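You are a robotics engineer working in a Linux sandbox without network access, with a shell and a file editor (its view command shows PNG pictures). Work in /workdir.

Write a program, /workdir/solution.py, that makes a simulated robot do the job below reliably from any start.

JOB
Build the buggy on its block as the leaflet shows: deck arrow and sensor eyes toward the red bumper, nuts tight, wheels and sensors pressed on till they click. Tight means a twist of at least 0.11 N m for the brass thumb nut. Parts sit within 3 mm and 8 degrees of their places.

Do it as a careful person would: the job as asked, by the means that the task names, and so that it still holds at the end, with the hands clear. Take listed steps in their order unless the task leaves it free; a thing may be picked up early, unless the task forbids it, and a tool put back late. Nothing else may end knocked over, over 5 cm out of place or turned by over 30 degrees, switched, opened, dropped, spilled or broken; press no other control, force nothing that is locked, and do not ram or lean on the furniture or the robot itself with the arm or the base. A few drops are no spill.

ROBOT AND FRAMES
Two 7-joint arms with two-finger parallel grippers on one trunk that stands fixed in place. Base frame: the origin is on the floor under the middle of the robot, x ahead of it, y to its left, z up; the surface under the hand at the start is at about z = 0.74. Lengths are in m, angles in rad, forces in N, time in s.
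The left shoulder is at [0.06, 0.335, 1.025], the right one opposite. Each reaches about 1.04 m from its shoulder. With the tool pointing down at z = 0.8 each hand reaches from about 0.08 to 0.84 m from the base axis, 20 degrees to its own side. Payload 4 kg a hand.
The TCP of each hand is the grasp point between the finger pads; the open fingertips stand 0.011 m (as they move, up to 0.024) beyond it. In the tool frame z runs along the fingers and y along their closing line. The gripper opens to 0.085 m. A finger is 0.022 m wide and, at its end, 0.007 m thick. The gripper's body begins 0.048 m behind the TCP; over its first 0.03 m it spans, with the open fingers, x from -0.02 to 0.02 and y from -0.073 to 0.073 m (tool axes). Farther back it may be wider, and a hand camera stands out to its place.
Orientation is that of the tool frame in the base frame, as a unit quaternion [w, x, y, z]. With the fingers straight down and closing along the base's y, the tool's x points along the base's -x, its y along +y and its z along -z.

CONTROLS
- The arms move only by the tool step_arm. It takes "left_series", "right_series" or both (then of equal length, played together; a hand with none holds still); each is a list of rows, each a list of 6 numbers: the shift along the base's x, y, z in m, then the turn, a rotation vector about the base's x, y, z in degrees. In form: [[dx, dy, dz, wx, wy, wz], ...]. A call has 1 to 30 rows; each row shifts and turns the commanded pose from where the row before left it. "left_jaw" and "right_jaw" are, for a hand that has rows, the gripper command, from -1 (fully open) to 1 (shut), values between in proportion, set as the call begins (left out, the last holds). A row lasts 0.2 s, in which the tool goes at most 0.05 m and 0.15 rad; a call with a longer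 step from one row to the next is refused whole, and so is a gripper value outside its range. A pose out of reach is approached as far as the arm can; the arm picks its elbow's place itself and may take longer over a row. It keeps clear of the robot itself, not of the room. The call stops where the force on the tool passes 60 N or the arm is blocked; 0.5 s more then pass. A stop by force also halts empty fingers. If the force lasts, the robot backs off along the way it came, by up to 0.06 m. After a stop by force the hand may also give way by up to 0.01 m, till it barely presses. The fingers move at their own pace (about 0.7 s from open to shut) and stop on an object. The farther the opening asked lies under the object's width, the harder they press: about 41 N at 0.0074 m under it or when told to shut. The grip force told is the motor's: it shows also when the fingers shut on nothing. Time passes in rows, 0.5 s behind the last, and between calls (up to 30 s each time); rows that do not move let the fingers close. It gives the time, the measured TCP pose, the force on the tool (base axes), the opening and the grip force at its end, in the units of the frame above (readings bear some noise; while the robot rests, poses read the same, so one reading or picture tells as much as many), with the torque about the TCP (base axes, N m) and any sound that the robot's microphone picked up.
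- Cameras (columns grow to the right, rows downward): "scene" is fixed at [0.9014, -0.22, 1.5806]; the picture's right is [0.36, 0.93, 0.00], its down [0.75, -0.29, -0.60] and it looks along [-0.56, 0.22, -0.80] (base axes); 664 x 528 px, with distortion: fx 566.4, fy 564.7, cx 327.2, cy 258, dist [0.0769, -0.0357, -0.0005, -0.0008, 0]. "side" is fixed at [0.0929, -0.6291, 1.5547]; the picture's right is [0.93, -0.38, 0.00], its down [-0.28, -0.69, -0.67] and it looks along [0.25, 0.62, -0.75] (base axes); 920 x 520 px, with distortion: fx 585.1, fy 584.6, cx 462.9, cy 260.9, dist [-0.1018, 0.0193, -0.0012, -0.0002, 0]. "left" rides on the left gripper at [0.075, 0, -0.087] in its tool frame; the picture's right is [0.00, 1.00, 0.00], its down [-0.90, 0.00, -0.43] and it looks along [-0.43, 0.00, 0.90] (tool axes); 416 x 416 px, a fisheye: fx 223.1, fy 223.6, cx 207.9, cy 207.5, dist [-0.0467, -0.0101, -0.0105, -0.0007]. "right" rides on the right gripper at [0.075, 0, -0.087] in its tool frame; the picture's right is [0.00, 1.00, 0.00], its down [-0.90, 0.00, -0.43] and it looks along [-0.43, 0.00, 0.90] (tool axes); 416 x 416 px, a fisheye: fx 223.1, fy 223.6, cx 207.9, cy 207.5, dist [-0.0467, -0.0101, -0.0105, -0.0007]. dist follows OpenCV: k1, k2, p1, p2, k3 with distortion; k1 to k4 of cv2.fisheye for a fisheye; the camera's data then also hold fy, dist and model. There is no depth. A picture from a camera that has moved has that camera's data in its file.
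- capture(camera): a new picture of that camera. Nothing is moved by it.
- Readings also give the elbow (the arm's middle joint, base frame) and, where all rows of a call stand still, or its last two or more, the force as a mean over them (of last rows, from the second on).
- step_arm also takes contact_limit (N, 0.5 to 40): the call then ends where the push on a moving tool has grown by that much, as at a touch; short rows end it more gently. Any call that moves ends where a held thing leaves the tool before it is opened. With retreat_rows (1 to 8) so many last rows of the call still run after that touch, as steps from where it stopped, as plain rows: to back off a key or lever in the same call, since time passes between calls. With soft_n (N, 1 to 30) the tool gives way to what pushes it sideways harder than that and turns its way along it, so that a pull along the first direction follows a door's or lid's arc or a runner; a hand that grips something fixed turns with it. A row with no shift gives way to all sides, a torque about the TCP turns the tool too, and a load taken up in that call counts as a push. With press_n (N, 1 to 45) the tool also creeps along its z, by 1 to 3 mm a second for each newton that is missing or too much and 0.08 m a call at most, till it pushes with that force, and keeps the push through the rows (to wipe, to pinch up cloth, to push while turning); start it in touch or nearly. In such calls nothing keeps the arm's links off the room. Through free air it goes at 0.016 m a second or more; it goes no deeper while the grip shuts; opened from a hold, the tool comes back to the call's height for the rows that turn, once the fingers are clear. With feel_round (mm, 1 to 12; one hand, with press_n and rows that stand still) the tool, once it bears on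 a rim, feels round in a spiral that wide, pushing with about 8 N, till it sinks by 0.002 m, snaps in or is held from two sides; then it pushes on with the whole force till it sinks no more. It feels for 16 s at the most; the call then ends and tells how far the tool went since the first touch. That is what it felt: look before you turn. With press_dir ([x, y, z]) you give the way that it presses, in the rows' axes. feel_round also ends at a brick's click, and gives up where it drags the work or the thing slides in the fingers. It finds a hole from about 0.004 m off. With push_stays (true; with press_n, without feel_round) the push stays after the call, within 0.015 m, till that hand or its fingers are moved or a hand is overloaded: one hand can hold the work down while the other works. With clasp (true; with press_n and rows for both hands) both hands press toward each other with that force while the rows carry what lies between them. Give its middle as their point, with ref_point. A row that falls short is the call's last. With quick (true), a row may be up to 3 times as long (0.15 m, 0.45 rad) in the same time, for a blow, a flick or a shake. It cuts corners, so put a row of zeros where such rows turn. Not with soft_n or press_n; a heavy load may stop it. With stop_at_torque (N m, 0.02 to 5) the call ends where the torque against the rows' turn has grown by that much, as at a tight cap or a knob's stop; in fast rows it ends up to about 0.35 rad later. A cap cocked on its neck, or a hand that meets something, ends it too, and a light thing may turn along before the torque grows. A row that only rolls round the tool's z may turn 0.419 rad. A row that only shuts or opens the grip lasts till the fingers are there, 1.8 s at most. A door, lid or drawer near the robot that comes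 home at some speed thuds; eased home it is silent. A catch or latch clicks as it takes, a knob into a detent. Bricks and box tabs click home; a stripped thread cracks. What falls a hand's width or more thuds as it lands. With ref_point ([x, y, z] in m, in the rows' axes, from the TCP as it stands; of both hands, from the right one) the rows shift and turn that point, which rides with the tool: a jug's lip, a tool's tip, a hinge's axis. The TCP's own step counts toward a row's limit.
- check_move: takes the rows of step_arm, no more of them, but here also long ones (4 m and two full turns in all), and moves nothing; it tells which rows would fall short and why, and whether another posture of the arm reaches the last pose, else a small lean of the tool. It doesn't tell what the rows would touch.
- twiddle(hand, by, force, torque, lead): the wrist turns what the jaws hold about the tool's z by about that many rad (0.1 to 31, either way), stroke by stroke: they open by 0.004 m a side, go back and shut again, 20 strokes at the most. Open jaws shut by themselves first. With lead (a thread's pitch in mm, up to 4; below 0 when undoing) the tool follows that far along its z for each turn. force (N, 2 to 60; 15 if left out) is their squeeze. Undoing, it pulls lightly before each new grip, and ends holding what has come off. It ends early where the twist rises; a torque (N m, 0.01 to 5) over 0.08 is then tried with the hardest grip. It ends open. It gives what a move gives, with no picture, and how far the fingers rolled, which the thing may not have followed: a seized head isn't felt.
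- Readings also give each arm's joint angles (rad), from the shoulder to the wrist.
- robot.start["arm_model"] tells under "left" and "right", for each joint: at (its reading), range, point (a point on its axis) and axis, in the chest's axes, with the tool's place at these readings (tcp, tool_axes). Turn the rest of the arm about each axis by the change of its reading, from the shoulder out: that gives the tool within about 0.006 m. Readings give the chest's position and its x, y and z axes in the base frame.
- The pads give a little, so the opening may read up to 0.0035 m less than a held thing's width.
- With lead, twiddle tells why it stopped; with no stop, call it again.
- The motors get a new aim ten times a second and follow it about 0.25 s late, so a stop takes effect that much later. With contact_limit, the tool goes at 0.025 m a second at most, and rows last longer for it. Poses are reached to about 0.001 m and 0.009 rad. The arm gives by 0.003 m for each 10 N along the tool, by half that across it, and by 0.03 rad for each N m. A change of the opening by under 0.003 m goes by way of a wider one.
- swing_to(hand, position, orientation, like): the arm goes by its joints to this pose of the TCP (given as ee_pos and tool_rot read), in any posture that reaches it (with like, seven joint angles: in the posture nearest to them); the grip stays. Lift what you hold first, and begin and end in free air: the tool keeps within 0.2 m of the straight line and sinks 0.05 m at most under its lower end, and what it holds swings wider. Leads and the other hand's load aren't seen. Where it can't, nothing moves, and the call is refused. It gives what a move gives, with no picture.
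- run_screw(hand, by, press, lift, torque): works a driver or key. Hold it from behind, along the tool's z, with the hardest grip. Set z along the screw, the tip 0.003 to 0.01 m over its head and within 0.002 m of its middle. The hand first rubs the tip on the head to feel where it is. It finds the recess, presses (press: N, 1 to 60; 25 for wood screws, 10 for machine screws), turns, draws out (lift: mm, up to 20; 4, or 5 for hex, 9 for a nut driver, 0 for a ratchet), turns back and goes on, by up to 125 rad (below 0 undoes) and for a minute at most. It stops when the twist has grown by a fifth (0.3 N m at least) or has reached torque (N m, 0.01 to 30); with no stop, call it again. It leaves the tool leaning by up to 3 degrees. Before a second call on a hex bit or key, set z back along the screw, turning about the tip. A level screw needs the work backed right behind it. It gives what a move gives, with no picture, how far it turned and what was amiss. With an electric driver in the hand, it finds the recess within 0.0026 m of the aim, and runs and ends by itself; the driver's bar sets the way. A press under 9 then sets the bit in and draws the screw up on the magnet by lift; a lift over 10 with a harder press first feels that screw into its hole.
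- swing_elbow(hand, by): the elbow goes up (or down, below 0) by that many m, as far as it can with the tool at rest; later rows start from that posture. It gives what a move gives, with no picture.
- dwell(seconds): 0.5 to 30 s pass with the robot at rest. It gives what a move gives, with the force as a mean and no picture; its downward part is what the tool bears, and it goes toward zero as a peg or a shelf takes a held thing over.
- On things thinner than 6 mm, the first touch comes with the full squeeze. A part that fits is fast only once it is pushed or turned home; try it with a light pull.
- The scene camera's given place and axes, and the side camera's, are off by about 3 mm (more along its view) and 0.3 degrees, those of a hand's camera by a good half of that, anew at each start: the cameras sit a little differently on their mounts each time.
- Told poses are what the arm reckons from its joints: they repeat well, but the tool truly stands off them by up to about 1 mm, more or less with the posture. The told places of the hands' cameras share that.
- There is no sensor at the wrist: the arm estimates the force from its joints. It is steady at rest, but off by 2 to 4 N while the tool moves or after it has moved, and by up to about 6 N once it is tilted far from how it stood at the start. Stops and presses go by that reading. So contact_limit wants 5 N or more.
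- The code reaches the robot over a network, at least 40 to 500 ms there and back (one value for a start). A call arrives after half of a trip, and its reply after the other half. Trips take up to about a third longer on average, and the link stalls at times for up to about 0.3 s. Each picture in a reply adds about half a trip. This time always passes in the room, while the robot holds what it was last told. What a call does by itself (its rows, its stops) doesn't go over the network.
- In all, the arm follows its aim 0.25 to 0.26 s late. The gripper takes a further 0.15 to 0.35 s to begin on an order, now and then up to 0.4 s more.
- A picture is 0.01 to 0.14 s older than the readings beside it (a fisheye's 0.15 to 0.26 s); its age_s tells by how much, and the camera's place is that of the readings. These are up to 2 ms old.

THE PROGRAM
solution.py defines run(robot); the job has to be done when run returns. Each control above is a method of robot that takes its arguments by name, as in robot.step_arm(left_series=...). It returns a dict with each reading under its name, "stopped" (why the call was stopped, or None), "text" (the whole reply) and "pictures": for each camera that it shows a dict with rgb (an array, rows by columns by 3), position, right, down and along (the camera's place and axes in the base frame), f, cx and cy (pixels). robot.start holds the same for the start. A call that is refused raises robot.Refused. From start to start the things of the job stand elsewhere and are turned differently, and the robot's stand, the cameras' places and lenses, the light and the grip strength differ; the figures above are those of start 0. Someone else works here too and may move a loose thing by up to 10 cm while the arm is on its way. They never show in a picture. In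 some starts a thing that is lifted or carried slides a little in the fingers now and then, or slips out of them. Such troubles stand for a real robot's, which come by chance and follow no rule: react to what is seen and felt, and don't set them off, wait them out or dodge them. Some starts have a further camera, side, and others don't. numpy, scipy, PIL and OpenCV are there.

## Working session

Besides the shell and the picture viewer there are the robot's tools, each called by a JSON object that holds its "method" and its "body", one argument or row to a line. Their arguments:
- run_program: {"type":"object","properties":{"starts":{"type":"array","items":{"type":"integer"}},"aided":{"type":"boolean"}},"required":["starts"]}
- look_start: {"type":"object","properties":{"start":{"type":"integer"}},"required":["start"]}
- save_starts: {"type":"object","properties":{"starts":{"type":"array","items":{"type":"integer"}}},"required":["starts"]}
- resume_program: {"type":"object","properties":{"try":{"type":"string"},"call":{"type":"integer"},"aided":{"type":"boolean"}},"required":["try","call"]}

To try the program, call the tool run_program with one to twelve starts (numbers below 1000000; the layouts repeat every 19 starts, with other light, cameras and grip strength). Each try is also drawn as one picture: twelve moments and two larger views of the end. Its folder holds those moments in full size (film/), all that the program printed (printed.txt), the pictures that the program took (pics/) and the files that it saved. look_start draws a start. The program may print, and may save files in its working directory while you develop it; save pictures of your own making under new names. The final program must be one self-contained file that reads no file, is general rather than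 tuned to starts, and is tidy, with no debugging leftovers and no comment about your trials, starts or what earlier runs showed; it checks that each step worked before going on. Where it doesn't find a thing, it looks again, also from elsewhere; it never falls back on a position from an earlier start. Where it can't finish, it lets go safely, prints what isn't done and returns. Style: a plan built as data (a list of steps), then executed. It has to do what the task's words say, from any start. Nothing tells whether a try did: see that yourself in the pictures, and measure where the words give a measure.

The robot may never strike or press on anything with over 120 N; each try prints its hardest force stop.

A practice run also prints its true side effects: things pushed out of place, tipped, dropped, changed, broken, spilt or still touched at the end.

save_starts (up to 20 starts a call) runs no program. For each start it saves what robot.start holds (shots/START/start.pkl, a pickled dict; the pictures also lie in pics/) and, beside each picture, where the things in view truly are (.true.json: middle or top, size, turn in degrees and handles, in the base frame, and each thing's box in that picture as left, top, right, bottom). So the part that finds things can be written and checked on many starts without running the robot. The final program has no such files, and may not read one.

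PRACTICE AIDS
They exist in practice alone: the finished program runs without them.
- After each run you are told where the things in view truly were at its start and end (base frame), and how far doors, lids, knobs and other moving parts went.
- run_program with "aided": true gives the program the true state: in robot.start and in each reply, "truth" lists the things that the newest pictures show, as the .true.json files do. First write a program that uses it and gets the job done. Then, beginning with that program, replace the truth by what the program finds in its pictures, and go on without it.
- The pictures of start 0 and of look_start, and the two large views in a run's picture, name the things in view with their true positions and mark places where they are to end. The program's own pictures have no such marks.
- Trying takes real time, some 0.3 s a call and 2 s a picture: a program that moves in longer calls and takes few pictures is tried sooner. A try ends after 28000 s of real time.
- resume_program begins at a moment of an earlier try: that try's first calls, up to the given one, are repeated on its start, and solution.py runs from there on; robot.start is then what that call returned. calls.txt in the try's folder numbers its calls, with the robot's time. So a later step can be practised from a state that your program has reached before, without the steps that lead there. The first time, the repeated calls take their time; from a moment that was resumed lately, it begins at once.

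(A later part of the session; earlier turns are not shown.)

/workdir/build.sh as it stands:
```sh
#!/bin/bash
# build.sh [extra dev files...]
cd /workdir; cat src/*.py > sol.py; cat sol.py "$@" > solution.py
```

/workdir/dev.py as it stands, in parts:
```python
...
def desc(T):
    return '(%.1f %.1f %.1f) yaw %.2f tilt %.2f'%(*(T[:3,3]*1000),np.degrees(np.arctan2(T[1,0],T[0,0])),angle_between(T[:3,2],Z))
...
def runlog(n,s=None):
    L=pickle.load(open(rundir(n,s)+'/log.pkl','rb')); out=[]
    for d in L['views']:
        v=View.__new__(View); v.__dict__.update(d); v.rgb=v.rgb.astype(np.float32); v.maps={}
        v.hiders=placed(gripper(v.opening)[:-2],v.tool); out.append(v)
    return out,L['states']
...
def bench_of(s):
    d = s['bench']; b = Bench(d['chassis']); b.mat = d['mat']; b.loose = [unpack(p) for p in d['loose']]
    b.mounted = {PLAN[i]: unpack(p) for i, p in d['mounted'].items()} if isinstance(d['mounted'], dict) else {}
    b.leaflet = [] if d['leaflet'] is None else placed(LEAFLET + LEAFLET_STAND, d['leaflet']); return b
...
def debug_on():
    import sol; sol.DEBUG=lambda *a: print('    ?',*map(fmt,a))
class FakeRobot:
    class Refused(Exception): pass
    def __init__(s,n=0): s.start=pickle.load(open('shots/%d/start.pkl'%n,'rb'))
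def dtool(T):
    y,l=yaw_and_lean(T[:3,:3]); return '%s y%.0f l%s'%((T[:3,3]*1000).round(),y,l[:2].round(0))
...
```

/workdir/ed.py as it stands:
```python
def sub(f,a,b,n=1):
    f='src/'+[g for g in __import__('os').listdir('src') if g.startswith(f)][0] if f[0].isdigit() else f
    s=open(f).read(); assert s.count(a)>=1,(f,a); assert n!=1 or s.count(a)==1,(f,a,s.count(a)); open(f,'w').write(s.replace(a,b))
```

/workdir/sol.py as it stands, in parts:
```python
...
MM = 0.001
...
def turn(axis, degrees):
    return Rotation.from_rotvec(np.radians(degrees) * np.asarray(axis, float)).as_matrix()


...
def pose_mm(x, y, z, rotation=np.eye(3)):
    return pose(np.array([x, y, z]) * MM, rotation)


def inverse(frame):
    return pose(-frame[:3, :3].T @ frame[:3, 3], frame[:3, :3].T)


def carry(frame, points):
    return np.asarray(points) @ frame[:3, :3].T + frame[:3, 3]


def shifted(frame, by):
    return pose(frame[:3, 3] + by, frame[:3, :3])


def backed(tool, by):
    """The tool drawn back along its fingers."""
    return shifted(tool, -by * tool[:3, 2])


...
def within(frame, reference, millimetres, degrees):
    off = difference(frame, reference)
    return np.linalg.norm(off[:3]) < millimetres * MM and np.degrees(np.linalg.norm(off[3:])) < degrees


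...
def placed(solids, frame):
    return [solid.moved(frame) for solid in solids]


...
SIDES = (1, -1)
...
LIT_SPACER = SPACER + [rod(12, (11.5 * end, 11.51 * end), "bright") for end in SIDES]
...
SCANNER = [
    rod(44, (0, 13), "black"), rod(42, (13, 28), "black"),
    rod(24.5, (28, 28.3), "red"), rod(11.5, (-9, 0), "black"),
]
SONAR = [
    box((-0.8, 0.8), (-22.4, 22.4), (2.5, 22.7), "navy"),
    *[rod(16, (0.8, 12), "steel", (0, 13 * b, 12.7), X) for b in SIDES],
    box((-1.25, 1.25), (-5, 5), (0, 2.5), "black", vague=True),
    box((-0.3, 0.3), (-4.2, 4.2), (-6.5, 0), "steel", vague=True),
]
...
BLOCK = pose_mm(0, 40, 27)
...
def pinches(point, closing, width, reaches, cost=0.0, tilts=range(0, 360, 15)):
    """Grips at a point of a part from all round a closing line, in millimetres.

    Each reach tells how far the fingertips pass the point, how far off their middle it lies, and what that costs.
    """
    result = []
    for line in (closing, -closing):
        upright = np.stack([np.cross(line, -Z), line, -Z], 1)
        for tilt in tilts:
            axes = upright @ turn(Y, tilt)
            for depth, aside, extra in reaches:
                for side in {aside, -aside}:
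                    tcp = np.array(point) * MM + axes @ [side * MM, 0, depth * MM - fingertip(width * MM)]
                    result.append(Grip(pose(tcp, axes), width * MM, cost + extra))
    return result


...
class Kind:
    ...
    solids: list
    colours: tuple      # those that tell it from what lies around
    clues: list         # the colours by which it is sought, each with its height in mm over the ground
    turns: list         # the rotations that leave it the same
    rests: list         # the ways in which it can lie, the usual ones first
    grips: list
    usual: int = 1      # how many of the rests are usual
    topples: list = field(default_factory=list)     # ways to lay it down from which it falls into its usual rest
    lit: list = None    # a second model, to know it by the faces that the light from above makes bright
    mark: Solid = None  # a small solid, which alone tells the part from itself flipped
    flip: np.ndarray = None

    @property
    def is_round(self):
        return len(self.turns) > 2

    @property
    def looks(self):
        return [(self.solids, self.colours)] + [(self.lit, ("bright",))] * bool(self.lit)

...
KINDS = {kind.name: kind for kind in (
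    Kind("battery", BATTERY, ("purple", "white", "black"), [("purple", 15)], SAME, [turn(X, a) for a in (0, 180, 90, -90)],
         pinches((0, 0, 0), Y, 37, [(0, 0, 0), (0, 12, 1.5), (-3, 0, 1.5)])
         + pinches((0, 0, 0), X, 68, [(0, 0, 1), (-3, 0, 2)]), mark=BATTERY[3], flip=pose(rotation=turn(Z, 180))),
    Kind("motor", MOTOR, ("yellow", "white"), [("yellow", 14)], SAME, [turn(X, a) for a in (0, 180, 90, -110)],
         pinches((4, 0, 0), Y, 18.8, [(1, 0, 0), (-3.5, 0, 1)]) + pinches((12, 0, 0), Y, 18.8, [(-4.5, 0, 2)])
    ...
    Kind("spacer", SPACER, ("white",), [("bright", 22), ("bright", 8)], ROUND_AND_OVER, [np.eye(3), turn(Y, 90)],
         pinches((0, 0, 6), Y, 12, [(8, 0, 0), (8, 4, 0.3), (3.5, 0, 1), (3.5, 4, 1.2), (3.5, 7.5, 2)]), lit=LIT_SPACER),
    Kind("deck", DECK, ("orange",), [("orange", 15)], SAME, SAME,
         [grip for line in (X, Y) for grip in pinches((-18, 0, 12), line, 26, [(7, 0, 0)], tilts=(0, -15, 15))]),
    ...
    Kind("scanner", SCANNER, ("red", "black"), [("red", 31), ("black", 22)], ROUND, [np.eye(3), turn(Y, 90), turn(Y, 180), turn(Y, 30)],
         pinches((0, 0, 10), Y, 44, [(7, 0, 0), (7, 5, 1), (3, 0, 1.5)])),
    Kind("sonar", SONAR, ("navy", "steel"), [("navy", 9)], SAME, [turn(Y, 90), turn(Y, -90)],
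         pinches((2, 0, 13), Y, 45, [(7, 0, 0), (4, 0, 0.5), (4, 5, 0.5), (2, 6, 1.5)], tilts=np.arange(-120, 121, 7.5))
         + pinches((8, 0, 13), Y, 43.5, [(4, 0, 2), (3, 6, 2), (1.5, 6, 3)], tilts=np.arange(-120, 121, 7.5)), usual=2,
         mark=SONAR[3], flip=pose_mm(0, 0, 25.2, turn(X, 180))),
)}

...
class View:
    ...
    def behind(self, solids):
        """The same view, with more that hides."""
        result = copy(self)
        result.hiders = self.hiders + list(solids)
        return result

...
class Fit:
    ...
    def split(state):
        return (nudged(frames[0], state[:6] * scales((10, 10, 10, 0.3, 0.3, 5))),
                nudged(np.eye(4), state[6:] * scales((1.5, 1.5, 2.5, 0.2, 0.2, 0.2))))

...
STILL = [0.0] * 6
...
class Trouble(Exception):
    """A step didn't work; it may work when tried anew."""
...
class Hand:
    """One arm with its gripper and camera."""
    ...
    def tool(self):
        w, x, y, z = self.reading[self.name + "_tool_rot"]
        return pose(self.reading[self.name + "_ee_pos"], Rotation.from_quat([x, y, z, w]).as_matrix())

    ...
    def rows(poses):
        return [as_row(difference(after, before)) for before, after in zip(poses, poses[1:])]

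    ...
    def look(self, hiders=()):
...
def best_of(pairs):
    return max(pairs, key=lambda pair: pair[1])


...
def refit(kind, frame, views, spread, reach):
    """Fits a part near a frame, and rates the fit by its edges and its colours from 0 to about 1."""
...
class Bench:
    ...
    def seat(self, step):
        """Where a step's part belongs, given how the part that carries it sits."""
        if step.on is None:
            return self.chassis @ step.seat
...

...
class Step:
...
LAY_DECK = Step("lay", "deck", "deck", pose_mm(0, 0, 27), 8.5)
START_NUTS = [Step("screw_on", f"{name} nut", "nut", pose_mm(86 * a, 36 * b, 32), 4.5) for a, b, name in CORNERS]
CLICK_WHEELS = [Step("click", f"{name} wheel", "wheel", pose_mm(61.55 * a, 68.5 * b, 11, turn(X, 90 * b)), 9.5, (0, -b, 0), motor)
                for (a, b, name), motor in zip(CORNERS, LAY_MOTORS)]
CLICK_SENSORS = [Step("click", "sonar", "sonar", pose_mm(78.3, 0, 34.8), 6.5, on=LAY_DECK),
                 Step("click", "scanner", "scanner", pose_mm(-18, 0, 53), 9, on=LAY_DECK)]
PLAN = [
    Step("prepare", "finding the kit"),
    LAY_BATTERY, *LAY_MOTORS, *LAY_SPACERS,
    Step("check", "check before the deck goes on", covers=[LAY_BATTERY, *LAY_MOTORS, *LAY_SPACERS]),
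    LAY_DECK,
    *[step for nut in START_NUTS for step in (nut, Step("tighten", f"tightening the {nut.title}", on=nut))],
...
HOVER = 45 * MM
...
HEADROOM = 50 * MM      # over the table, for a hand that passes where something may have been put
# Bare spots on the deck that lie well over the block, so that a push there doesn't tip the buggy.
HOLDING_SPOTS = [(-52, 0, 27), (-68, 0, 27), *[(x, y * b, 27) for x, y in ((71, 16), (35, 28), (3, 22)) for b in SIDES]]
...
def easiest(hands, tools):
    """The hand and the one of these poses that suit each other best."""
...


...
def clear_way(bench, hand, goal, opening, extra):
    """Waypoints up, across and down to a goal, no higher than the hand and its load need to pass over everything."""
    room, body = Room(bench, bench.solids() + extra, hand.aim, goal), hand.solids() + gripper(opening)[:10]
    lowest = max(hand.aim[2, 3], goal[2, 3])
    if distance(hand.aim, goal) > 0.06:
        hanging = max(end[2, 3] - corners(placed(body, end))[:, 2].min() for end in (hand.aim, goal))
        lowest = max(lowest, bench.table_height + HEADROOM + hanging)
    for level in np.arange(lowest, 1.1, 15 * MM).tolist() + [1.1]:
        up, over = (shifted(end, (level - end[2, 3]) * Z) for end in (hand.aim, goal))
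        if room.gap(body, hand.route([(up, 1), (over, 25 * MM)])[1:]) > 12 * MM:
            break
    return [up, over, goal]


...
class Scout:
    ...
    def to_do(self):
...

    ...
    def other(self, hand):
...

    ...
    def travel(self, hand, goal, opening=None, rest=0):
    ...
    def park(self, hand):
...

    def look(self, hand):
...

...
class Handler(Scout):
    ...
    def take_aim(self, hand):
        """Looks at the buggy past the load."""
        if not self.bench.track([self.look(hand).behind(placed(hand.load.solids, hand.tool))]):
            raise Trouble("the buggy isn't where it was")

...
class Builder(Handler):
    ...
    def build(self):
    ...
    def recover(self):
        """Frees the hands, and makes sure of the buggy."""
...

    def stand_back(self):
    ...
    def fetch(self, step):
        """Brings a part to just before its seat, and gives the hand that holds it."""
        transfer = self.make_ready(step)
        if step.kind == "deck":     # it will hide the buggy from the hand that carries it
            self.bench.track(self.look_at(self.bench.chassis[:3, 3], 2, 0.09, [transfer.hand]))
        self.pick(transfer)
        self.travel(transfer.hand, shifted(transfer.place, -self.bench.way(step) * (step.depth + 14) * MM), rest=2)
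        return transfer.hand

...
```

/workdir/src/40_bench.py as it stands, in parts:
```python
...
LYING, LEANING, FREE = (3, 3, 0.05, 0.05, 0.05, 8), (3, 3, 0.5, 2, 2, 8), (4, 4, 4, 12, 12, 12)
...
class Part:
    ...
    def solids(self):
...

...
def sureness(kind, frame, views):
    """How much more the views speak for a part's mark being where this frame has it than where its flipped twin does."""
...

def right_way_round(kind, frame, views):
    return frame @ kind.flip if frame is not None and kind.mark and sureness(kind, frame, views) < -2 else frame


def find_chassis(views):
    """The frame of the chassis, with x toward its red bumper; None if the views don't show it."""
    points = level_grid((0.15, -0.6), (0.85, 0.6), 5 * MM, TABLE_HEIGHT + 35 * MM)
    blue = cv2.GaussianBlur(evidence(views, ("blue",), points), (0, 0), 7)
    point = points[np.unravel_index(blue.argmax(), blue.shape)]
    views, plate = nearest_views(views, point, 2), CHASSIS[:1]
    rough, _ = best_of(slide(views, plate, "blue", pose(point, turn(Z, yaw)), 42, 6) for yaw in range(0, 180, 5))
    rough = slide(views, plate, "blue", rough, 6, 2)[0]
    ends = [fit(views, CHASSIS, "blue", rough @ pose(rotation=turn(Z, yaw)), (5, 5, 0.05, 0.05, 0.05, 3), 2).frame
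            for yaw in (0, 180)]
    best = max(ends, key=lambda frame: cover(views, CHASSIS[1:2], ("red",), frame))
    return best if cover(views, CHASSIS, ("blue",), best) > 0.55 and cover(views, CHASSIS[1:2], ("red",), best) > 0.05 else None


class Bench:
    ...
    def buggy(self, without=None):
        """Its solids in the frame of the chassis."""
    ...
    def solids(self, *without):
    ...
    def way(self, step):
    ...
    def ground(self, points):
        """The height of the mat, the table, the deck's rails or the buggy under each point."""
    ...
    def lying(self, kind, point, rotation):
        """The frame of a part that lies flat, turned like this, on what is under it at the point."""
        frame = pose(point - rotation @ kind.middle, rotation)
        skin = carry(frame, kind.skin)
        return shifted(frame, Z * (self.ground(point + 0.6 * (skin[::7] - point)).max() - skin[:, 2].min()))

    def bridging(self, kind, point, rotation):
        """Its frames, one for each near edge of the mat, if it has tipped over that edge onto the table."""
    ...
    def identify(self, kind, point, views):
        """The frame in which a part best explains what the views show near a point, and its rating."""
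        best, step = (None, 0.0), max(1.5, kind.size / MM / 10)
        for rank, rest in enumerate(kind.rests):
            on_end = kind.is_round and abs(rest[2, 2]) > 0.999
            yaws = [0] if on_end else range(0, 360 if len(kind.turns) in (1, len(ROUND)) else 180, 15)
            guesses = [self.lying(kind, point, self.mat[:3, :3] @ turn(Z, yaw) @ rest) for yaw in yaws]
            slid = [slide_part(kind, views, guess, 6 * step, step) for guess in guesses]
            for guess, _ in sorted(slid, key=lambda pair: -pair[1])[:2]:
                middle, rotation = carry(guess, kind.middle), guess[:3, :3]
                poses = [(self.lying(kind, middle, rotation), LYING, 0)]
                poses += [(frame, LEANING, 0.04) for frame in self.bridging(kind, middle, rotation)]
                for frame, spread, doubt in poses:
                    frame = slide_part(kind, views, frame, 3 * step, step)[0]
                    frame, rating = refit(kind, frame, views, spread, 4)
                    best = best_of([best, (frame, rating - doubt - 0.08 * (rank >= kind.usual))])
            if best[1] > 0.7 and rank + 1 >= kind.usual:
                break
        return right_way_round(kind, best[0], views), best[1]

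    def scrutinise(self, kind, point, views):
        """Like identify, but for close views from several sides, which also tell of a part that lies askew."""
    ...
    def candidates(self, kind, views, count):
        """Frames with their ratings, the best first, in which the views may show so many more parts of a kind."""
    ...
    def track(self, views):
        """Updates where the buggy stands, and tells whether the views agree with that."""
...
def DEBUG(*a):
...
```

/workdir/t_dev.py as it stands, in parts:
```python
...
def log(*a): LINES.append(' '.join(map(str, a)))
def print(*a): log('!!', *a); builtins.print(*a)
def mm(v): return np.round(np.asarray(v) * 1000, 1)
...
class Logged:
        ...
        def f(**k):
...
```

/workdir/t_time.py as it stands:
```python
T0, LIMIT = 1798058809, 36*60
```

View /workdir/v/a.png

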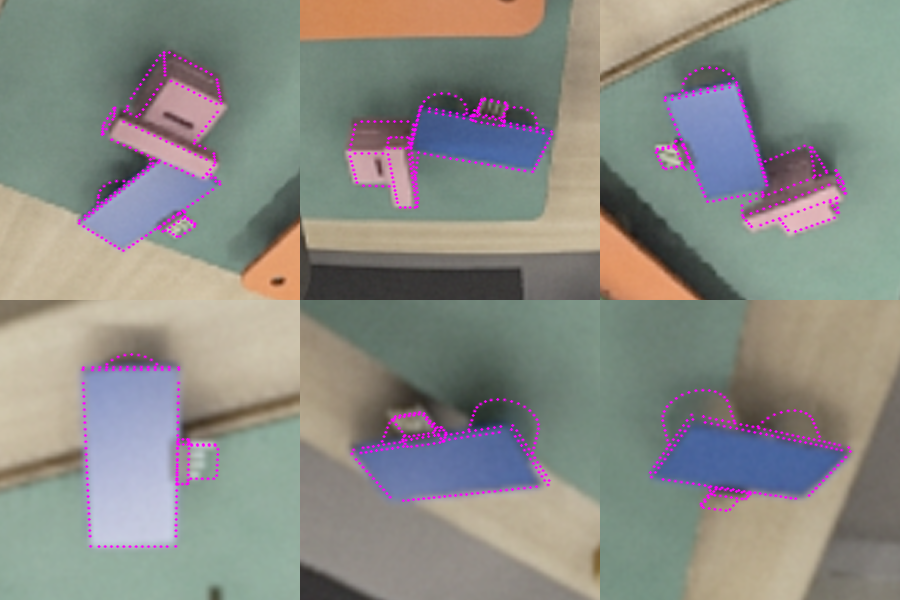

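```bash
cd /workdir && cat > m1.py <<'EOF'
from dev import *
import sys,time
def sag(kind,frame,view):
    return [refit(kind, shifted(frame, -Z*d*MM), [view], (0.5,0.5,2,1,1,1), 3) for d in range(0,25,4)]
for a in sys.argv[1:]:
    n,s=map(int,a.split(':')); vs,S=runlog(n,s); out=[]
    for i,v in enumerate(vs):
        if 'take_aim' in v.tag[:2]:
            st=v.state; ld=st['hands'][v.hand=='left']['load']
            if not ld: continue
            k=KINDS[ld[0]]; f=v.tool@ld[1]; t=time.time()
            o=sag(k,f,v); bf,br=best_of(o)
            out.append('%s%d %.1f r%.2f/%.2f'%(k.name[:2],i,(f[2,3]-bf[2,3])*1000,br,o[0][1]))
    print(a,' | '.join(out),flush=True)
EOF
(python3 m1.py 15:0 15:3 15:4 15:8 15:11 15:13 > m1a.txt &  python3 m1.py 16:1 16:6 16:7 16:9 16:10 16:11 16:12 16:14 > m1b.txt; wait); cat m1a.txt m1b.txt; ls runs | tail -32 | tr '\n' ' '
```

```text
15:0 ba33 0.0 r0.60/0.60 | mo36 0.4 r0.83/0.83 | mo39 -0.5 r0.78/0.78 | mo42 -0.6 r0.71/0.71 | mo45 0.1 r0.53/0.53 | mo46 0.0 r0.52/0.51 | sp49 -0.8 r0.41/0.41 | sp57 -0.5 r0.26/0.26 | sp60 -0.3 r0.37/0.37 | sp63 -0.6 r0.43/0.43 | de71 0.8 r0.80/0.80 | nu74 0.6 r0.75/0.74 | nu78 2.3 r0.62/0.62 | nu82 0.9 r0.94/0.94 | nu87 0.8 r0.43/0.43 | wh93 -0.9 r0.34/0.34 | wh96 -1.0 r0.54/0.54 | wh97 -1.1 r0.53/0.53 | wh100 -0.7 r0.25/0.25
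15:3 ba39 1.0 r0.58/0.58 | mo42 -0.4 r0.63/0.63 | mo45 0.7 r0.85/0.85 | mo48 1.2 r0.82/0.81 | mo51 0.3 r0.71/0.71 | mo52 -0.1 r0.74/0.74 | sp55 20.2 r0.09/0.00 | sp58 0.7 r0.44/0.44 | sp61 1.4 r0.54/0.53 | sp64 -0.2 r0.51/0.51 | sp65 0.0 r0.45/0.45 | de73 0.4 r0.82/0.80 | nu76 0.4 r0.54/0.53 | nu80 0.5 r0.66/0.65 | nu84 0.6 r0.76/0.75 | nu89 -0.4 r0.80/0.80 | wh95 -0.6 r0.29/0.29 | wh98 -0.9 r0.54/0.54
15:4 ba51 -0.3 r0.78/0.78 | mo54 -0.1 r0.73/0.73 | mo57 0.0 r0.80/0.80 | mo60 0.5 r0.66/0.62 | mo63 -0.0 r0.67/0.67 | sp66 -0.3 r0.14/0.14 | sp69 -0.7 r0.55/0.55 | sp72 -0.7 r0.55/0.55 | sp75 -0.2 r0.46/0.46 | de83 0.9 r0.82/0.82 | nu86 0.9 r0.87/0.86 | nu90 -0.0 r0.62/0.62 | nu94 0.8 r0.85/0.84 | nu99 0.1 r0.83/0.83 | wh113 0.4 r0.26/0.26 | wh119 -1.2 r0.61/0.61
15:8 ba39 -0.4 r0.75/0.75 | mo42 -0.3 r0.58/0.58 | mo45 -0.0 r0.77/0.77 | mo53 0.7 r0.85/0.85 | mo56 -0.2 r0.65/0.65 | sp59 20.9 r0.09/0.05 | sp62 19.0 r0.12/0.00 | sp65 -0.0 r0.32/0.32 | sp66 0.9 r0.36/0.36 | sp69 -1.0 r0.29/0.29 | de77 1.1 r0.78/0.78 | nu80 0.1 r0.55/0.54 | nu84 -0.3 r0.59/0.59 | nu88 1.2 r0.59/0.58 | nu92 1.1 r0.78/0.77 | wh98 -1.1 r0.28/0.28 | wh99 -0.5 r0.27/0.27 | wh102 -0.8 r0.56/0.56 | wh107 -1.0 r0.23/0.23
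15:11 ba42 -0.6 r0.81/0.81 | mo45 5.4 r0.52/0.01 | mo46 5.6 r0.48/0.03 | mo59 -0.2 r0.56/0.56 | mo62 0.0 r0.71/0.71 | mo65 0.0 r0.77/0.77 | mo68 -0.0 r0.70/0.70 | sp71 19.2 r0.11/0.02 | sp74 20.5 r0.13/0.00 | sp77 0.2 r0.29/0.29 | sp80 0.1 r0.45/0.45 | de88 1.4 r0.72/0.72 | nu91 0.5 r0.50/0.49 | nu95 -0.9 r0.42/0.42 | nu99 -0.2 r0.69/0.69 | wh110 -0.6 r0.29/0.29
15:13 ba37 -0.3 r0.62/0.62 | mo40 0.2 r0.61/0.61 | mo43 -0.3 r0.78/0.78 | mo46 0.3 r0.70/0.70 | mo49 -0.0 r0.67/0.67 | sp52 19.4 r0.09/0.00 | sp55 -0.8 r0.40/0.40 | sp56 -0.8 r0.34/0.34 | sp59 -0.9 r0.76/0.76 | sp62 -1.0 r0.62/0.62 | de70 1.1 r0.79/0.79 | nu73 0.5 r0.55/0.52 | nu77 1.1 r0.47/0.47 | nu81 0.4 r0.71/0.70 | nu86 1.1 r0.90/0.89 | wh92 -0.5 r0.25/0.25 | wh95 -1.3 r0.51/0.51
16:1 sp39 0.2 r0.44/0.44 | sp40 0.5 r0.45/0.45 | sp43 -0.8 r0.34/0.34 | sp46 0.9 r0.75/0.75 | sp49 0.5 r0.40/0.40 | sp50 -0.1 r0.46/0.46 | de55 1.4 r0.81/0.81 | so59 -1.2 r0.28/0.28 | sc62 1.8 r0.50/0.50
16:6 sp36 -1.3 r0.31/0.31 | sp39 0.5 r0.28/0.28 | sp42 -0.4 r0.67/0.67 | sp43 -0.2 r0.68/0.68 | sp46 -1.3 r0.53/0.53 | sp47 -0.8 r0.38/0.38 | de52 1.8 r0.82/0.82 | so56 3.1 r0.38/0.37 | so57 3.2 r0.39/0.38 | sc60 6.5 r0.54/0.22 | sc61 6.7 r0.57/0.22
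16:7 sp36 -0.0 r0.24/0.24 | sp39 -0.5 r0.38/0.38 | sp40 -0.5 r0.35/0.35 | sp43 20.6 r0.14/0.11 | sp44 0.5 r0.27/0.27 | sp47 -0.1 r0.24/0.24 | de52 1.3 r0.90/0.89 | so55 0.4 r0.38/0.38 | sc58 1.7 r0.54/0.54
16:9 sp70 -0.5 r0.38/0.38 | sp73 -0.8 r0.21/0.21 | sp76 -0.8 r0.25/0.25 | sp79 -0.4 r0.16/0.16 | de84 1.1 r0.83/0.82 | sc135 0.9 r0.59/0.59
16:10 sp32 1.8 r0.46/0.46 | sp35 0.3 r0.42/0.42 | sp38 1.3 r0.63/0.62 | sp41 -0.7 r0.38/0.38 | de46 1.3 r0.94/0.93 | sc52 1.3 r0.54/0.54
16:11 sp46 2.0 r0.39/0.39 | sp49 1.0 r0.39/0.39 | sp52 0.6 r0.48/0.48 | sp55 -0.3 r0.34/0.34 | de60 1.3 r0.80/0.80 | so63 2.5 r0.45/0.45 | so64 2.4 r0.43/0.42 | sc67 1.6 r0.46/0.46
16:12 sp45 -0.4 r0.41/0.41 | sp48 -1.1 r0.39/0.39 | sp51 1.5 r0.57/0.56 | sp54 0.1 r0.60/0.60 | de59 1.3 r0.91/0.91 | so62 0.2 r0.41/0.41 | sc65 20.7 r0.45/0.12 | sc66 20.9 r0.52/0.16
16:14 sp44 0.9 r0.41/0.41 | sp47 -0.2 r0.49/0.49 | sp50 1.1 r0.38/0.38 | sp54 -0.8 r0.73/0.73 | de59 1.0 r0.85/0.85 | so63 1.2 r0.43/0.43 | sc66 1.1 r0.51/0.51
010_start0 011_start0 012_start0 013_start0 014_start0 014_start1 014_start13 014_start14 014_start2 014_start4 014_start5 014_start7 015_start0 015_start1 015_start11 015_start13 015_start14 015_start2 015_start3 015_start4 015_start5 015_start6 015_start7 015_start8 016_start1 016_start10 016_start11 016_start12 016_start14 016_start6 016_start7 016_start9 
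```

```bash
cd /workdir && python3 - <<'EOF'
from ed import sub
sub('10', """    for line in (closing, -closing):
        upright = np.stack([np.cross(line, -Z), line, -Z], 1)""", """    down = -X if closing[2] else -Z
    for line in (closing, -closing):
        upright = np.stack([np.cross(line, down), line, down], 1)""")
sub('10', """    lit: list = None    # a second model, to know it by the faces that the light from above makes bright
""", """    guises: list = field(default_factory=list)      # further models with their colours, to know it by in some lights
""")
sub('10', """[(self.solids, self.colours)] + [(self.lit, ("bright",))] * bool(self.lit)""", """[(self.solids, self.colours), *self.guises]""")
sub('10', """(3.5, 7.5, 2)]), lit=LIT_SPACER),""", """(3.5, 7.5, 2)]),
         guises=[(LIT_SPACER, ("bright",))]),""")
sub('10', """[(7, 0, 0), (7, 5, 1), (3, 0, 1.5)])),""", """[(7, 0, 0), (7, 5, 1), (3, 0, 1.5)]), mark=SCANNER[2], flip=pose_mm(0, 0, 28, turn(X, 180))),""")
sub('10', """(1.5, 6, 3)], tilts=np.arange(-120, 121, 7.5)), usual=2,
         mark=SONAR[3],""", """(1.5, 6, 3)], tilts=np.arange(-120, 121, 7.5))
         + [grip for b in SIDES for grip in pinches((2, 13 * b, 12.6), Z, 20.2, [(4, 4, 3), (2, 4, 3.5)])],
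         usual=2, guises=[(SONAR, ("navy",))], mark=SONAR[3],""")
sub('40', """        skin = carry(frame, kind.skin)
        return shifted(frame, Z * (self.ground(point + 0.6 * (skin[::7] - point)).max() - skin[:, 2].min()))
""", """        skin = carry(frame, kind.skin)
        skin = skin[skin[:, 2] < skin[:, 2].min() + 15 * MM]
        return shifted(frame, Z * (self.ground(point + 0.6 * (skin - point)) - skin[:, 2]).max())
""")
sub('40', """def right_way_round(kind, frame, views):
    return frame @ kind.flip if frame is not None and kind.mark and sureness(kind, frame, views) < -2 else frame
""", """def right_way_round(kind, frame, rating, views):
    if frame is None or not kind.mark or sureness(kind, frame, views) > -2:
        return frame, rating
    return frame @ kind.flip, max(rating, refit(kind, frame @ kind.flip, views, LEANING, 2)[1])
""")
s=open('src/40_bench.py').read().replace("return right_way_round(kind, best[0], views), best[1]","return right_way_round(kind, *best, views)"); open('src/40_bench.py','w').write(s)
sub('40', """def find_chassis(views):""", """def sagging(kind, frame, view):
    \"\"\"How far a held part has slid down from this frame, as far as a view makes that plain.\"\"\"
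    options = [refit(kind, shifted(frame, -drop * MM * Z), [view], (0.5, 0.5, 2, 1, 1, 1), 3) for drop in range(0, 25, 4)]
    found, rating = best_of(options)
    drop = frame[2, 3] - found[2, 3]
    return drop if drop > 3 * MM and rating > 0.3 and (drop < 6 * MM or rating > 1.5 * options[0][1]) else 0


def find_chassis(views):""")
sub('50', """    return [up, over, goal]
""", """    return [shifted(end, Z * SAG * bool(hand.load)) for end in (up, over)] + [goal]
""")
sub('50', """# Bare spots on the deck""", """SAG = 12 * MM           # more room under a load, which may slide down in the fingers
# Bare spots on the deck""")
sub('60', """        \"\"\"Looks at the buggy past the load.\"\"\"
        if not self.bench.track([self.look(hand).behind(placed(hand.load.solids, hand.tool))]):
""", """        \"\"\"Looks how the load sits in the fingers, and past it at the buggy.\"\"\"
        view, load = self.look(hand), hand.load
        drop = sagging(load.kind, hand.tool @ load.frame, view)
        DEBUG("sag", drop / MM)
        load.frame = shifted(load.frame, -drop * hand.tool[2, :3])
        if drop > 8 * MM:
            raise Trouble(f"the {load.kind.name} has slid in the fingers")
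        if not self.bench.track([view.behind(placed(load.solids, hand.tool))]):
""")
sub('60', """shifted(transfer.place, -self.bench.way(step) * (step.depth + 14) * MM), rest=2)""", """shifted(transfer.place, SAG * Z - self.bench.way(step) * (step.depth + 14) * MM), rest=2)""")
EOF
./build.sh; python3 -c "
from dev import *
import time
debug_on()
vs,S=runlog(16,9)
b=bench_of(S['s26']); k=KINDS['sonar']
close=[vs[i].behind(b.solids()) for i in (33,34,35)]
f,r=b.scrutinise(k,np.array([.321,-.125,.755]),close); print(desc(f),r)
vs,S=runlog(16,12)
b=bench_of(vs[68].state); k=KINDS['scanner']
close=[vs[i].behind(b.solids()) for i in (68,69,70)]
t=time.time()
print([(desc(f),r) for f,r in b.candidates(k,[vs[i] for i in (68,69,70)],1)],time.time()-t)
f,r=b.scrutinise(k,np.array([.621,.061,.76]),close); print(desc(f),r)
"; grep -n -i 'wheel' runs/016_start1/detail.txt | cut -c1-150| head; python3 - <<'EOF'
from dev import *
L=pickle.load(open('runs/016_start1/log.pkl','rb'))
print(len(L['truths']), [n for n,t in L['truths'] if t][:5])
EOF
```

```text
(321.9 -136.8 758.6) yaw -19.12 tilt 90.52 0.5766123549272455
[('(621.0 61.7 749.0) yaw -86.75 tilt 0.01', np.float64(0.5773303833114353))] 2.801330327987671
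(621.0 61.7 749.0) yaw -84.95 tilt 0.01 0.6346677608684863
63: candidates wheel 4 10.0s
64:    ? wheel (610.2 260.9 778.1) yaw 179.7 tilt 90.0 0.67
65:    ? wheel (610.0 166.6 778.1) yaw -178.4 tilt 90.0 0.66
66:    ? wheel (609.3 -298.2 778.1) yaw -0.6 tilt 90.0 0.63
67:    ? wheel (609.3 -203.6 778.1) yaw 2.9 tilt 90.0 0.57
68:    ? wheel (266.4 139.8 770.2) yaw 144.1 tilt 90.0 0.19
69:    ? wheel (266.6 -61.1 770.2) yaw 77.1 tilt 90.0 0.18
109: scrutinised wheel 3.0s
110:    ? close wheel (610.3 -203.7 778.0) yaw 1.7 tilt 90.0 0.61
287: plan wheel (609.3 -298.2 778.1) yaw -0.5 tilt 90.0 0.2s right cost 0.0 grip 0.0 m5 pick [ 609.3 -298.2  784.7] y179 l[-0. -0.] place [ 572.9 -410
69 [4, 7, 10, 13, 16]
```

```bash
cd /workdir && (timeout 500 python3 k3.py 16 1 6 7 10 > k3a.txt 2>&1 & timeout 500 python3 k3.py 16 12 14 11 9 > k3b.txt 2>&1; wait); cat k3a.txt k3b.txt; cat devbuild.sh
```

```text
1 ba:l2 mo:r2 mo:l1 mo:l1 mo:l1 sp:l1 sp:r0 sp:l1 sp:l0 de:r0 nu:r0 nu:r0 nu:l1 nu:l1 [sca r1 [635, -59]->[543, 127]] wh:r4 wh:r0 wh:l4 wh:l0 [son r1 [615, -351]->[365, -138]] so:l7(10s) sc:l0
6 ba:l2 mo:l1 mo:l1 mo:l1 mo:l2 sp:r0 sp:r0 sp:l1 sp:r2 de:r0 nu:l0(11s) nu:l3(12s) [nut r2 [504, -325]->[496, -338]] nu:r2(50s) [nut l4 [407, -18]->[359, -65]] nu:l0(80s) wh:r2 wh:r0 wh:l3 wh:l0 so:l9 sc:l1
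7 [bat l2 [267, 209]->[324, 377]] ba:l2 mo:l1 mo:l1 mo:l1 mo:l1 sp:r0 sp:r1 sp:l0 sp:l1 de:r0 nu:r0 nu:r0 nu:l0 nu:l3 wh:r3 wh:r0 wh:l2 [son l0 [389, 43]->[436, 222]] wh:l0 [son l0 [437, 222]->[437, 220]] so:r8(9s) sc:l1
10 [bat l2 [681, 231]->[588, 269]] ba:l2 mo:r1 mo:r1 mo:l2 mo:l1 sp:r1 sp:r1 sp:l0 sp:l0 de:r0 nu:r0 nu:r1(14s) nu:r6(14s) [nut l14 [463, -71]->[402, -75]] nu:l0(117s) wh:r3 [sca l0 [435, -140]->[485, 130]] wh:r0 wh:l3 wh:l0 [son r5 [388, -451]->[412, -515]] so:r7(10s) sc:r0
12 [bat l1 [262, -31]->[530, 295]] ba:l1 mo:r1 mo:r1 mo:l1 mo:l1 sp:r0 sp:r1 sp:l0 sp:l2 de:r0 nu:r1 nu:r0 nu:l10 [nut l8 [256, -147]->[446, 65]] nu:l0 wh:r2 wh:r0 wh:l2 [son l1 [390, -96]->[450, 109]] wh:l0 so:l8 sc:l0
14 ba:r2 mo:r1 mo:r1 mo:l2 mo:l1 sp:r0 sp:r1 sp:r0 [spa l21 [296, -306]->[480, 70]] sp:l0 de:r0 nu:r1 nu:r1 nu:r6 [nut l2 [310, -93]->[481, 73]] nu:r0(10s) wh:r3 wh:r0 wh:l3 wh:l0 [son r2 [574, -492]->[483, 127]] so:l6(14s) sc:r0
11 ba:l4 mo:r1 mo:r1 mo:l1 mo:l1 sp:r0 sp:r0 sp:l0 sp:l1 de:r0 nu:r0 nu:r10(16s) nu:l11 [nut r19 [584, -290]->[402, 65]] nu:r0(18s) wh:r2 wh:r0 wh:l2 wh:l0 so:r12 sc:r0
9 ba:r1 mo:r1 mo:r1 mo:r2 mo:r1 sp:r1 sp:r1 sp:r0 sp:l0 de:r0 nu:r0 nu:r1 nu:l6 [nut r4 [314, -507]->[348, -484]] nu:r1 wh:r3 wh:r0 wh:l5 wh:l0 so:FAIL sc:r0
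#!/bin/bash
# devbuild.sh LIMIT_MINUTES [extras]
cd /workdir; echo "T0, LIMIT = $(date +%s), $1*60" > t_time.py; shift; ./build.sh t_dev.py t_time.py "$@"; python -c "import solution" && date
```

```bash
cd /workdir && python3 - <<'EOF'
from ed import sub
sub('45', """CLICK_SENSORS = [Step("click", "sonar", "sonar", pose_mm(78.3, 0, 34.8), 6.5, on=LAY_DECK),
                 Step("click", "scanner", "scanner", pose_mm(-18, 0, 53), 9, on=LAY_DECK)]
""", """CLICK_SONAR = Step("click", "sonar", "sonar", pose_mm(78.3, 0, 34.8), 6.5, on=LAY_DECK)
CLICK_SCANNER = Step("click", "scanner", "scanner", pose_mm(-18, 0, 53), 9, on=LAY_DECK)
""")
sub('45', """    Step("centre", "setting the buggy straight on its block"),
    *CLICK_SENSORS,
    Step("check", "last check", covers=[*START_NUTS, *CLICK_WHEELS, *CLICK_SENSORS]),
""", """    Step("centre", "setting the buggy straight for its sensors"),
    CLICK_SONAR, CLICK_SCANNER,
    Step("centre", "setting the buggy straight on its block"),
    Step("check", "last check", covers=[*START_NUTS, *CLICK_WHEELS, CLICK_SONAR, CLICK_SCANNER]),
""")
sub('60', """by the deck's post.\"\"\"
        bench, deck = self.bench, KINDS["deck"]
        middle = bench.mat @ BLOCK
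        if not within(bench.chassis, middle, 1.5, 1):
            hand, tool = easiest(self.hands, [bench.seat(LAY_DECK) @ grip.tool for grip in deck.grips if abs(grip.tool[1, 1] * grip.tool[2, 2]) > 0.99])
            grip = inverse(bench.chassis) @ tool
            self.park(self.other(hand))
            self.travel(hand, backed(tool, HOVER), 38 * MM, rest=2)
""", """by the deck's post or the scanner on that.\"\"\"
        bench, middle = self.bench, self.bench.mat @ BLOCK
        if not within(bench.chassis, middle, 2, 1.2):
            handle = CLICK_SCANNER if CLICK_SCANNER in self.done else LAY_DECK
            grips = [grip for grip in KINDS[handle.kind].grips if grip.cost == 0 and abs(grip.tool[1, 1]) * grip.tool[2, 2] < -0.99]
            hand, tool = easiest(self.hands, [bench.seat(handle) @ grip.tool for grip in grips])
            grip = inverse(bench.chassis) @ tool
            self.park(self.other(hand))
            self.travel(hand, backed(tool, HOVER), grips[0].width + 12 * MM, rest=2)
""")
sub('60', "within(bench.chassis, middle, 2, 1.5)):", "within(bench.chassis, middle, 2, 1.2)):")
EOF
./build.sh; python3 -c "
from dev import *
for k in ('deck','scanner'): print([dtool(g.tool) for g in KINDS[k].grips if g.cost == 0 and abs(g.tool[1, 1]) * g.tool[2, 2] < -0.99])
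"; grep -B3 -A3 'slipped' runs/015_start{4,11}/detail.txt | cut -c1-260; grep -A12 'STEP 2[05] ' runs/015_start{0,3,8}/detail.txt | grep -E 'buggy|STEP|DONE' | cut -c1-150
```

```text
['[-18.   0.  28.] y0 l[0. 0.]', '[-18.   0.  28.] y180 l[0. 0.]']
['[ 0.  0. 24.] y0 l[0. 0.]', '[ 0.  0. 24.] y180 l[0. 0.]']
runs/015_start4/detail.txt-  #499 t1516 step_ r n1 jaw=1.0 -> [ 610.2 -201.2  786. ] w59.2 F[ 0.2 -1.1  2.9]  
runs/015_start4/detail.txt-  #500 t1517 step_ r n2  -> [ 609.9 -200.9  805. ] w59.2 F[-0.8  1.4 -0.7]  
runs/015_start4/detail.txt-  #502 t1523 step_ r n29  -> [ 620.9 -133.6  843.1] w0.0 F[ 0.3  1.3 -0.3] STOP stopped in row 16 (right hand): the held thing left the tool; the commanded pose is now th 
runs/015_start4/detail.txt:!! front left wheel: the wheel slipped out of the fingers
runs/015_start4/detail.txt-STATE r21 call 502 t 1522.7
runs/015_start4/detail.txt-  #504 t1528 step_ r n11 jaw=-1.0 -> [536.  -20.3 895.4] w85.1 F[ 1.5  2.  -0.4]  
runs/015_start4/detail.txt-  #505 look 105 looks<look_at<recover [536.  -20.3 895.4] y-140 l[ 0. -0.]
--
runs/015_start11/detail.txt-  #175 t334 step_ r n1  -> [ 475.9 -166.5  821.6] w18.8 F[ 0.4  2.8 -0.1]  
runs/015_start11/detail.txt-  #176 t335 step_ r n6 limit=6 -> [ 475.9 -166.4  820.7] w18.8 F[0.1 2.2 0.5] STOP stopped in row 4 (right hand): the force on the tool changed by as much as was asked; the  
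runs/015_start11/detail.txt-  #177 t336 step_ r n1  -> [ 478.3 -166.2  825.6] w0.0 F[2.5 1.5 1.9]  
runs/015_start11/detail.txt:!! front left motor: the motor slipped out of the fingers
runs/015_start11/detail.txt-STATE r2 call 177 t 336.1
runs/015_start11/detail.txt-  #179 t341 step_ r n17 jaw=-1.0 -> [ 472.  -106.7  885.8] w85.3 F[ 0.8  1.2 -1. ]  
runs/015_start11/detail.txt-  #180 look 47 looks<look_at<recover [ 472.  -106.7  885.8] y-160 l[-7. 19.]
runs/015_start0/detail.txt:STEP 20 setting the buggy straight for its wheels
runs/015_start0/detail.txt- buggy True [-0.2  0.1  0. ] mm [ 0.   0.  -0.3] deg (438.5 29.8 775.5) yaw -94.4 tilt 0.0 0.3s
runs/015_start3/detail.txt:STEP 20 setting the buggy straight for its wheels
runs/015_start3/detail.txt- buggy True [-0.4  0.4  0. ] mm [0.  0.  0.1] deg (538.2 -68.6 775.1) yaw -92.6 tilt 0.0 0.2s
runs/015_start8/detail.txt:STEP 20 setting the buggy straight for its wheels
runs/015_start8/detail.txt- buggy True [-0.4  0.6  0. ] mm [0.  0.  0.1] deg (488.2 -65.9 775.3) yaw -90.9 tilt 0.0 0.2s
```

{"method": "save_starts", "body": {
  "starts": [25,28,29,30]
}}

```text
shots/25: start.pkl, pics/000_scene.true.json, pics/000_right.true.json, pics/000_left.true.json, pics/000_side.true.json
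shots/28: start.pkl, pics/000_scene.true.json, pics/000_right.true.json, pics/000_left.true.json, pics/000_side.true.json
shots/29: start.pkl, pics/000_scene.true.json, pics/000_right.true.json, pics/000_left.true.json, pics/000_side.true.json
shots/30: start.pkl, pics/000_scene.true.json, pics/000_right.true.json, pics/000_left.true.json, pics/000_side.true.json
```

```bash
cd /workdir && python3 - <<'EOF'
import pickle
keys=[tuple(round(float(x),4) for x in pickle.load(open('shots/%d/start.pkl'%n,'rb'))['left_ee_pos']) for n in (25,28,29,30)]
print(keys, [tuple(round(float(x),4) for x in pickle.load(open('shots/%d/start.pkl'%n,'rb'))['left_ee_pos']) for n in (6,9,10,11,15,16,17,18)])
open('t_main.py','w').write('INJECT = %r\n'%keys + '''
DROPS = [[1, 3, 7, 14, 21, 26], [2, 6, 12, 22, 23, 27], [4, 8, 16, 21, 24, 26], [5, 9, 11, 18, 23, 27]]
def main(B):
    here = np.array(B.hands[0].robot.start['left_ee_pos']); d = np.linalg.norm(np.array(INJECT) - here, axis=1)
    todo = set(DROPS[d.argmin()]) if d.min() < 2e-4 else set()
    rng = np.random.default_rng(int(here.sum() * 1e5))
    print('drops', sorted(todo))
    old = Hand.play
    def play(h, rows, opening=None, **o):
        names = [f.function for f in inspect.stack(0)[1:7]]
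        i = PLAN.index(B.to_do[0]) if B.to_do else -1
        if h.load and i in todo and 'travel' in names and 'fetch' in names and 'pick' not in names and 'set_down' not in names:
            todo.discard(i); k = int(rng.integers(1, len(rows) - 2)); load = h.load
            old(h, rows[:k]); log('!! INJECT drop', load.kind.name, k, len(rows), mm(carry(h.tool, load.middle)))
            h.load = None; old(h, [STILL], min(h.opening + 8 * MM, 0.085)); old(h, [STILL] * 2); h.load = load
            return old(h, [STILL], 0)
        return old(h, rows, opening, **o)
    Hand.play = play
    while B.to_do:
        B.build()
        if B.to_do:
            step = B.to_do[0]; print('SKIP', step.title); B.failures.clear()
            if step.action == 'prepare' or step is LAY_DECK: break
            B.done |= {s for s in PLAN if step in (s, s.on)}
            for s in PLAN: s.covers = [c for c in s.covers if step not in (c, c.on)]
            try: B.recover()
            except Trouble as e: print(e)
    B.stand_back()
TRIES = 5
''')
EOF
./devbuild.sh 115 t_main.py
```

```text
[(0.4193, 0.1874, 1.0802), (0.3752, 0.0253, 1.0094), (0.4366, 0.1445, 1.0609), (0.4259, 0.1734, 1.0716)] [(0.4709, 0.2716, 1.015), (0.5408, 0.0447, 1.0769), (0.4468, 0.109, 1.0708), (0.4335, 0.1535, 1.0835), (0.4468, 0.1076, 1.0668), (0.5425, 0.0176, 1.0934), (0.4683, 0.2758, 1.0137), (0.5115, 0.184, 1.0284)]
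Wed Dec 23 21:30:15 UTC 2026
```

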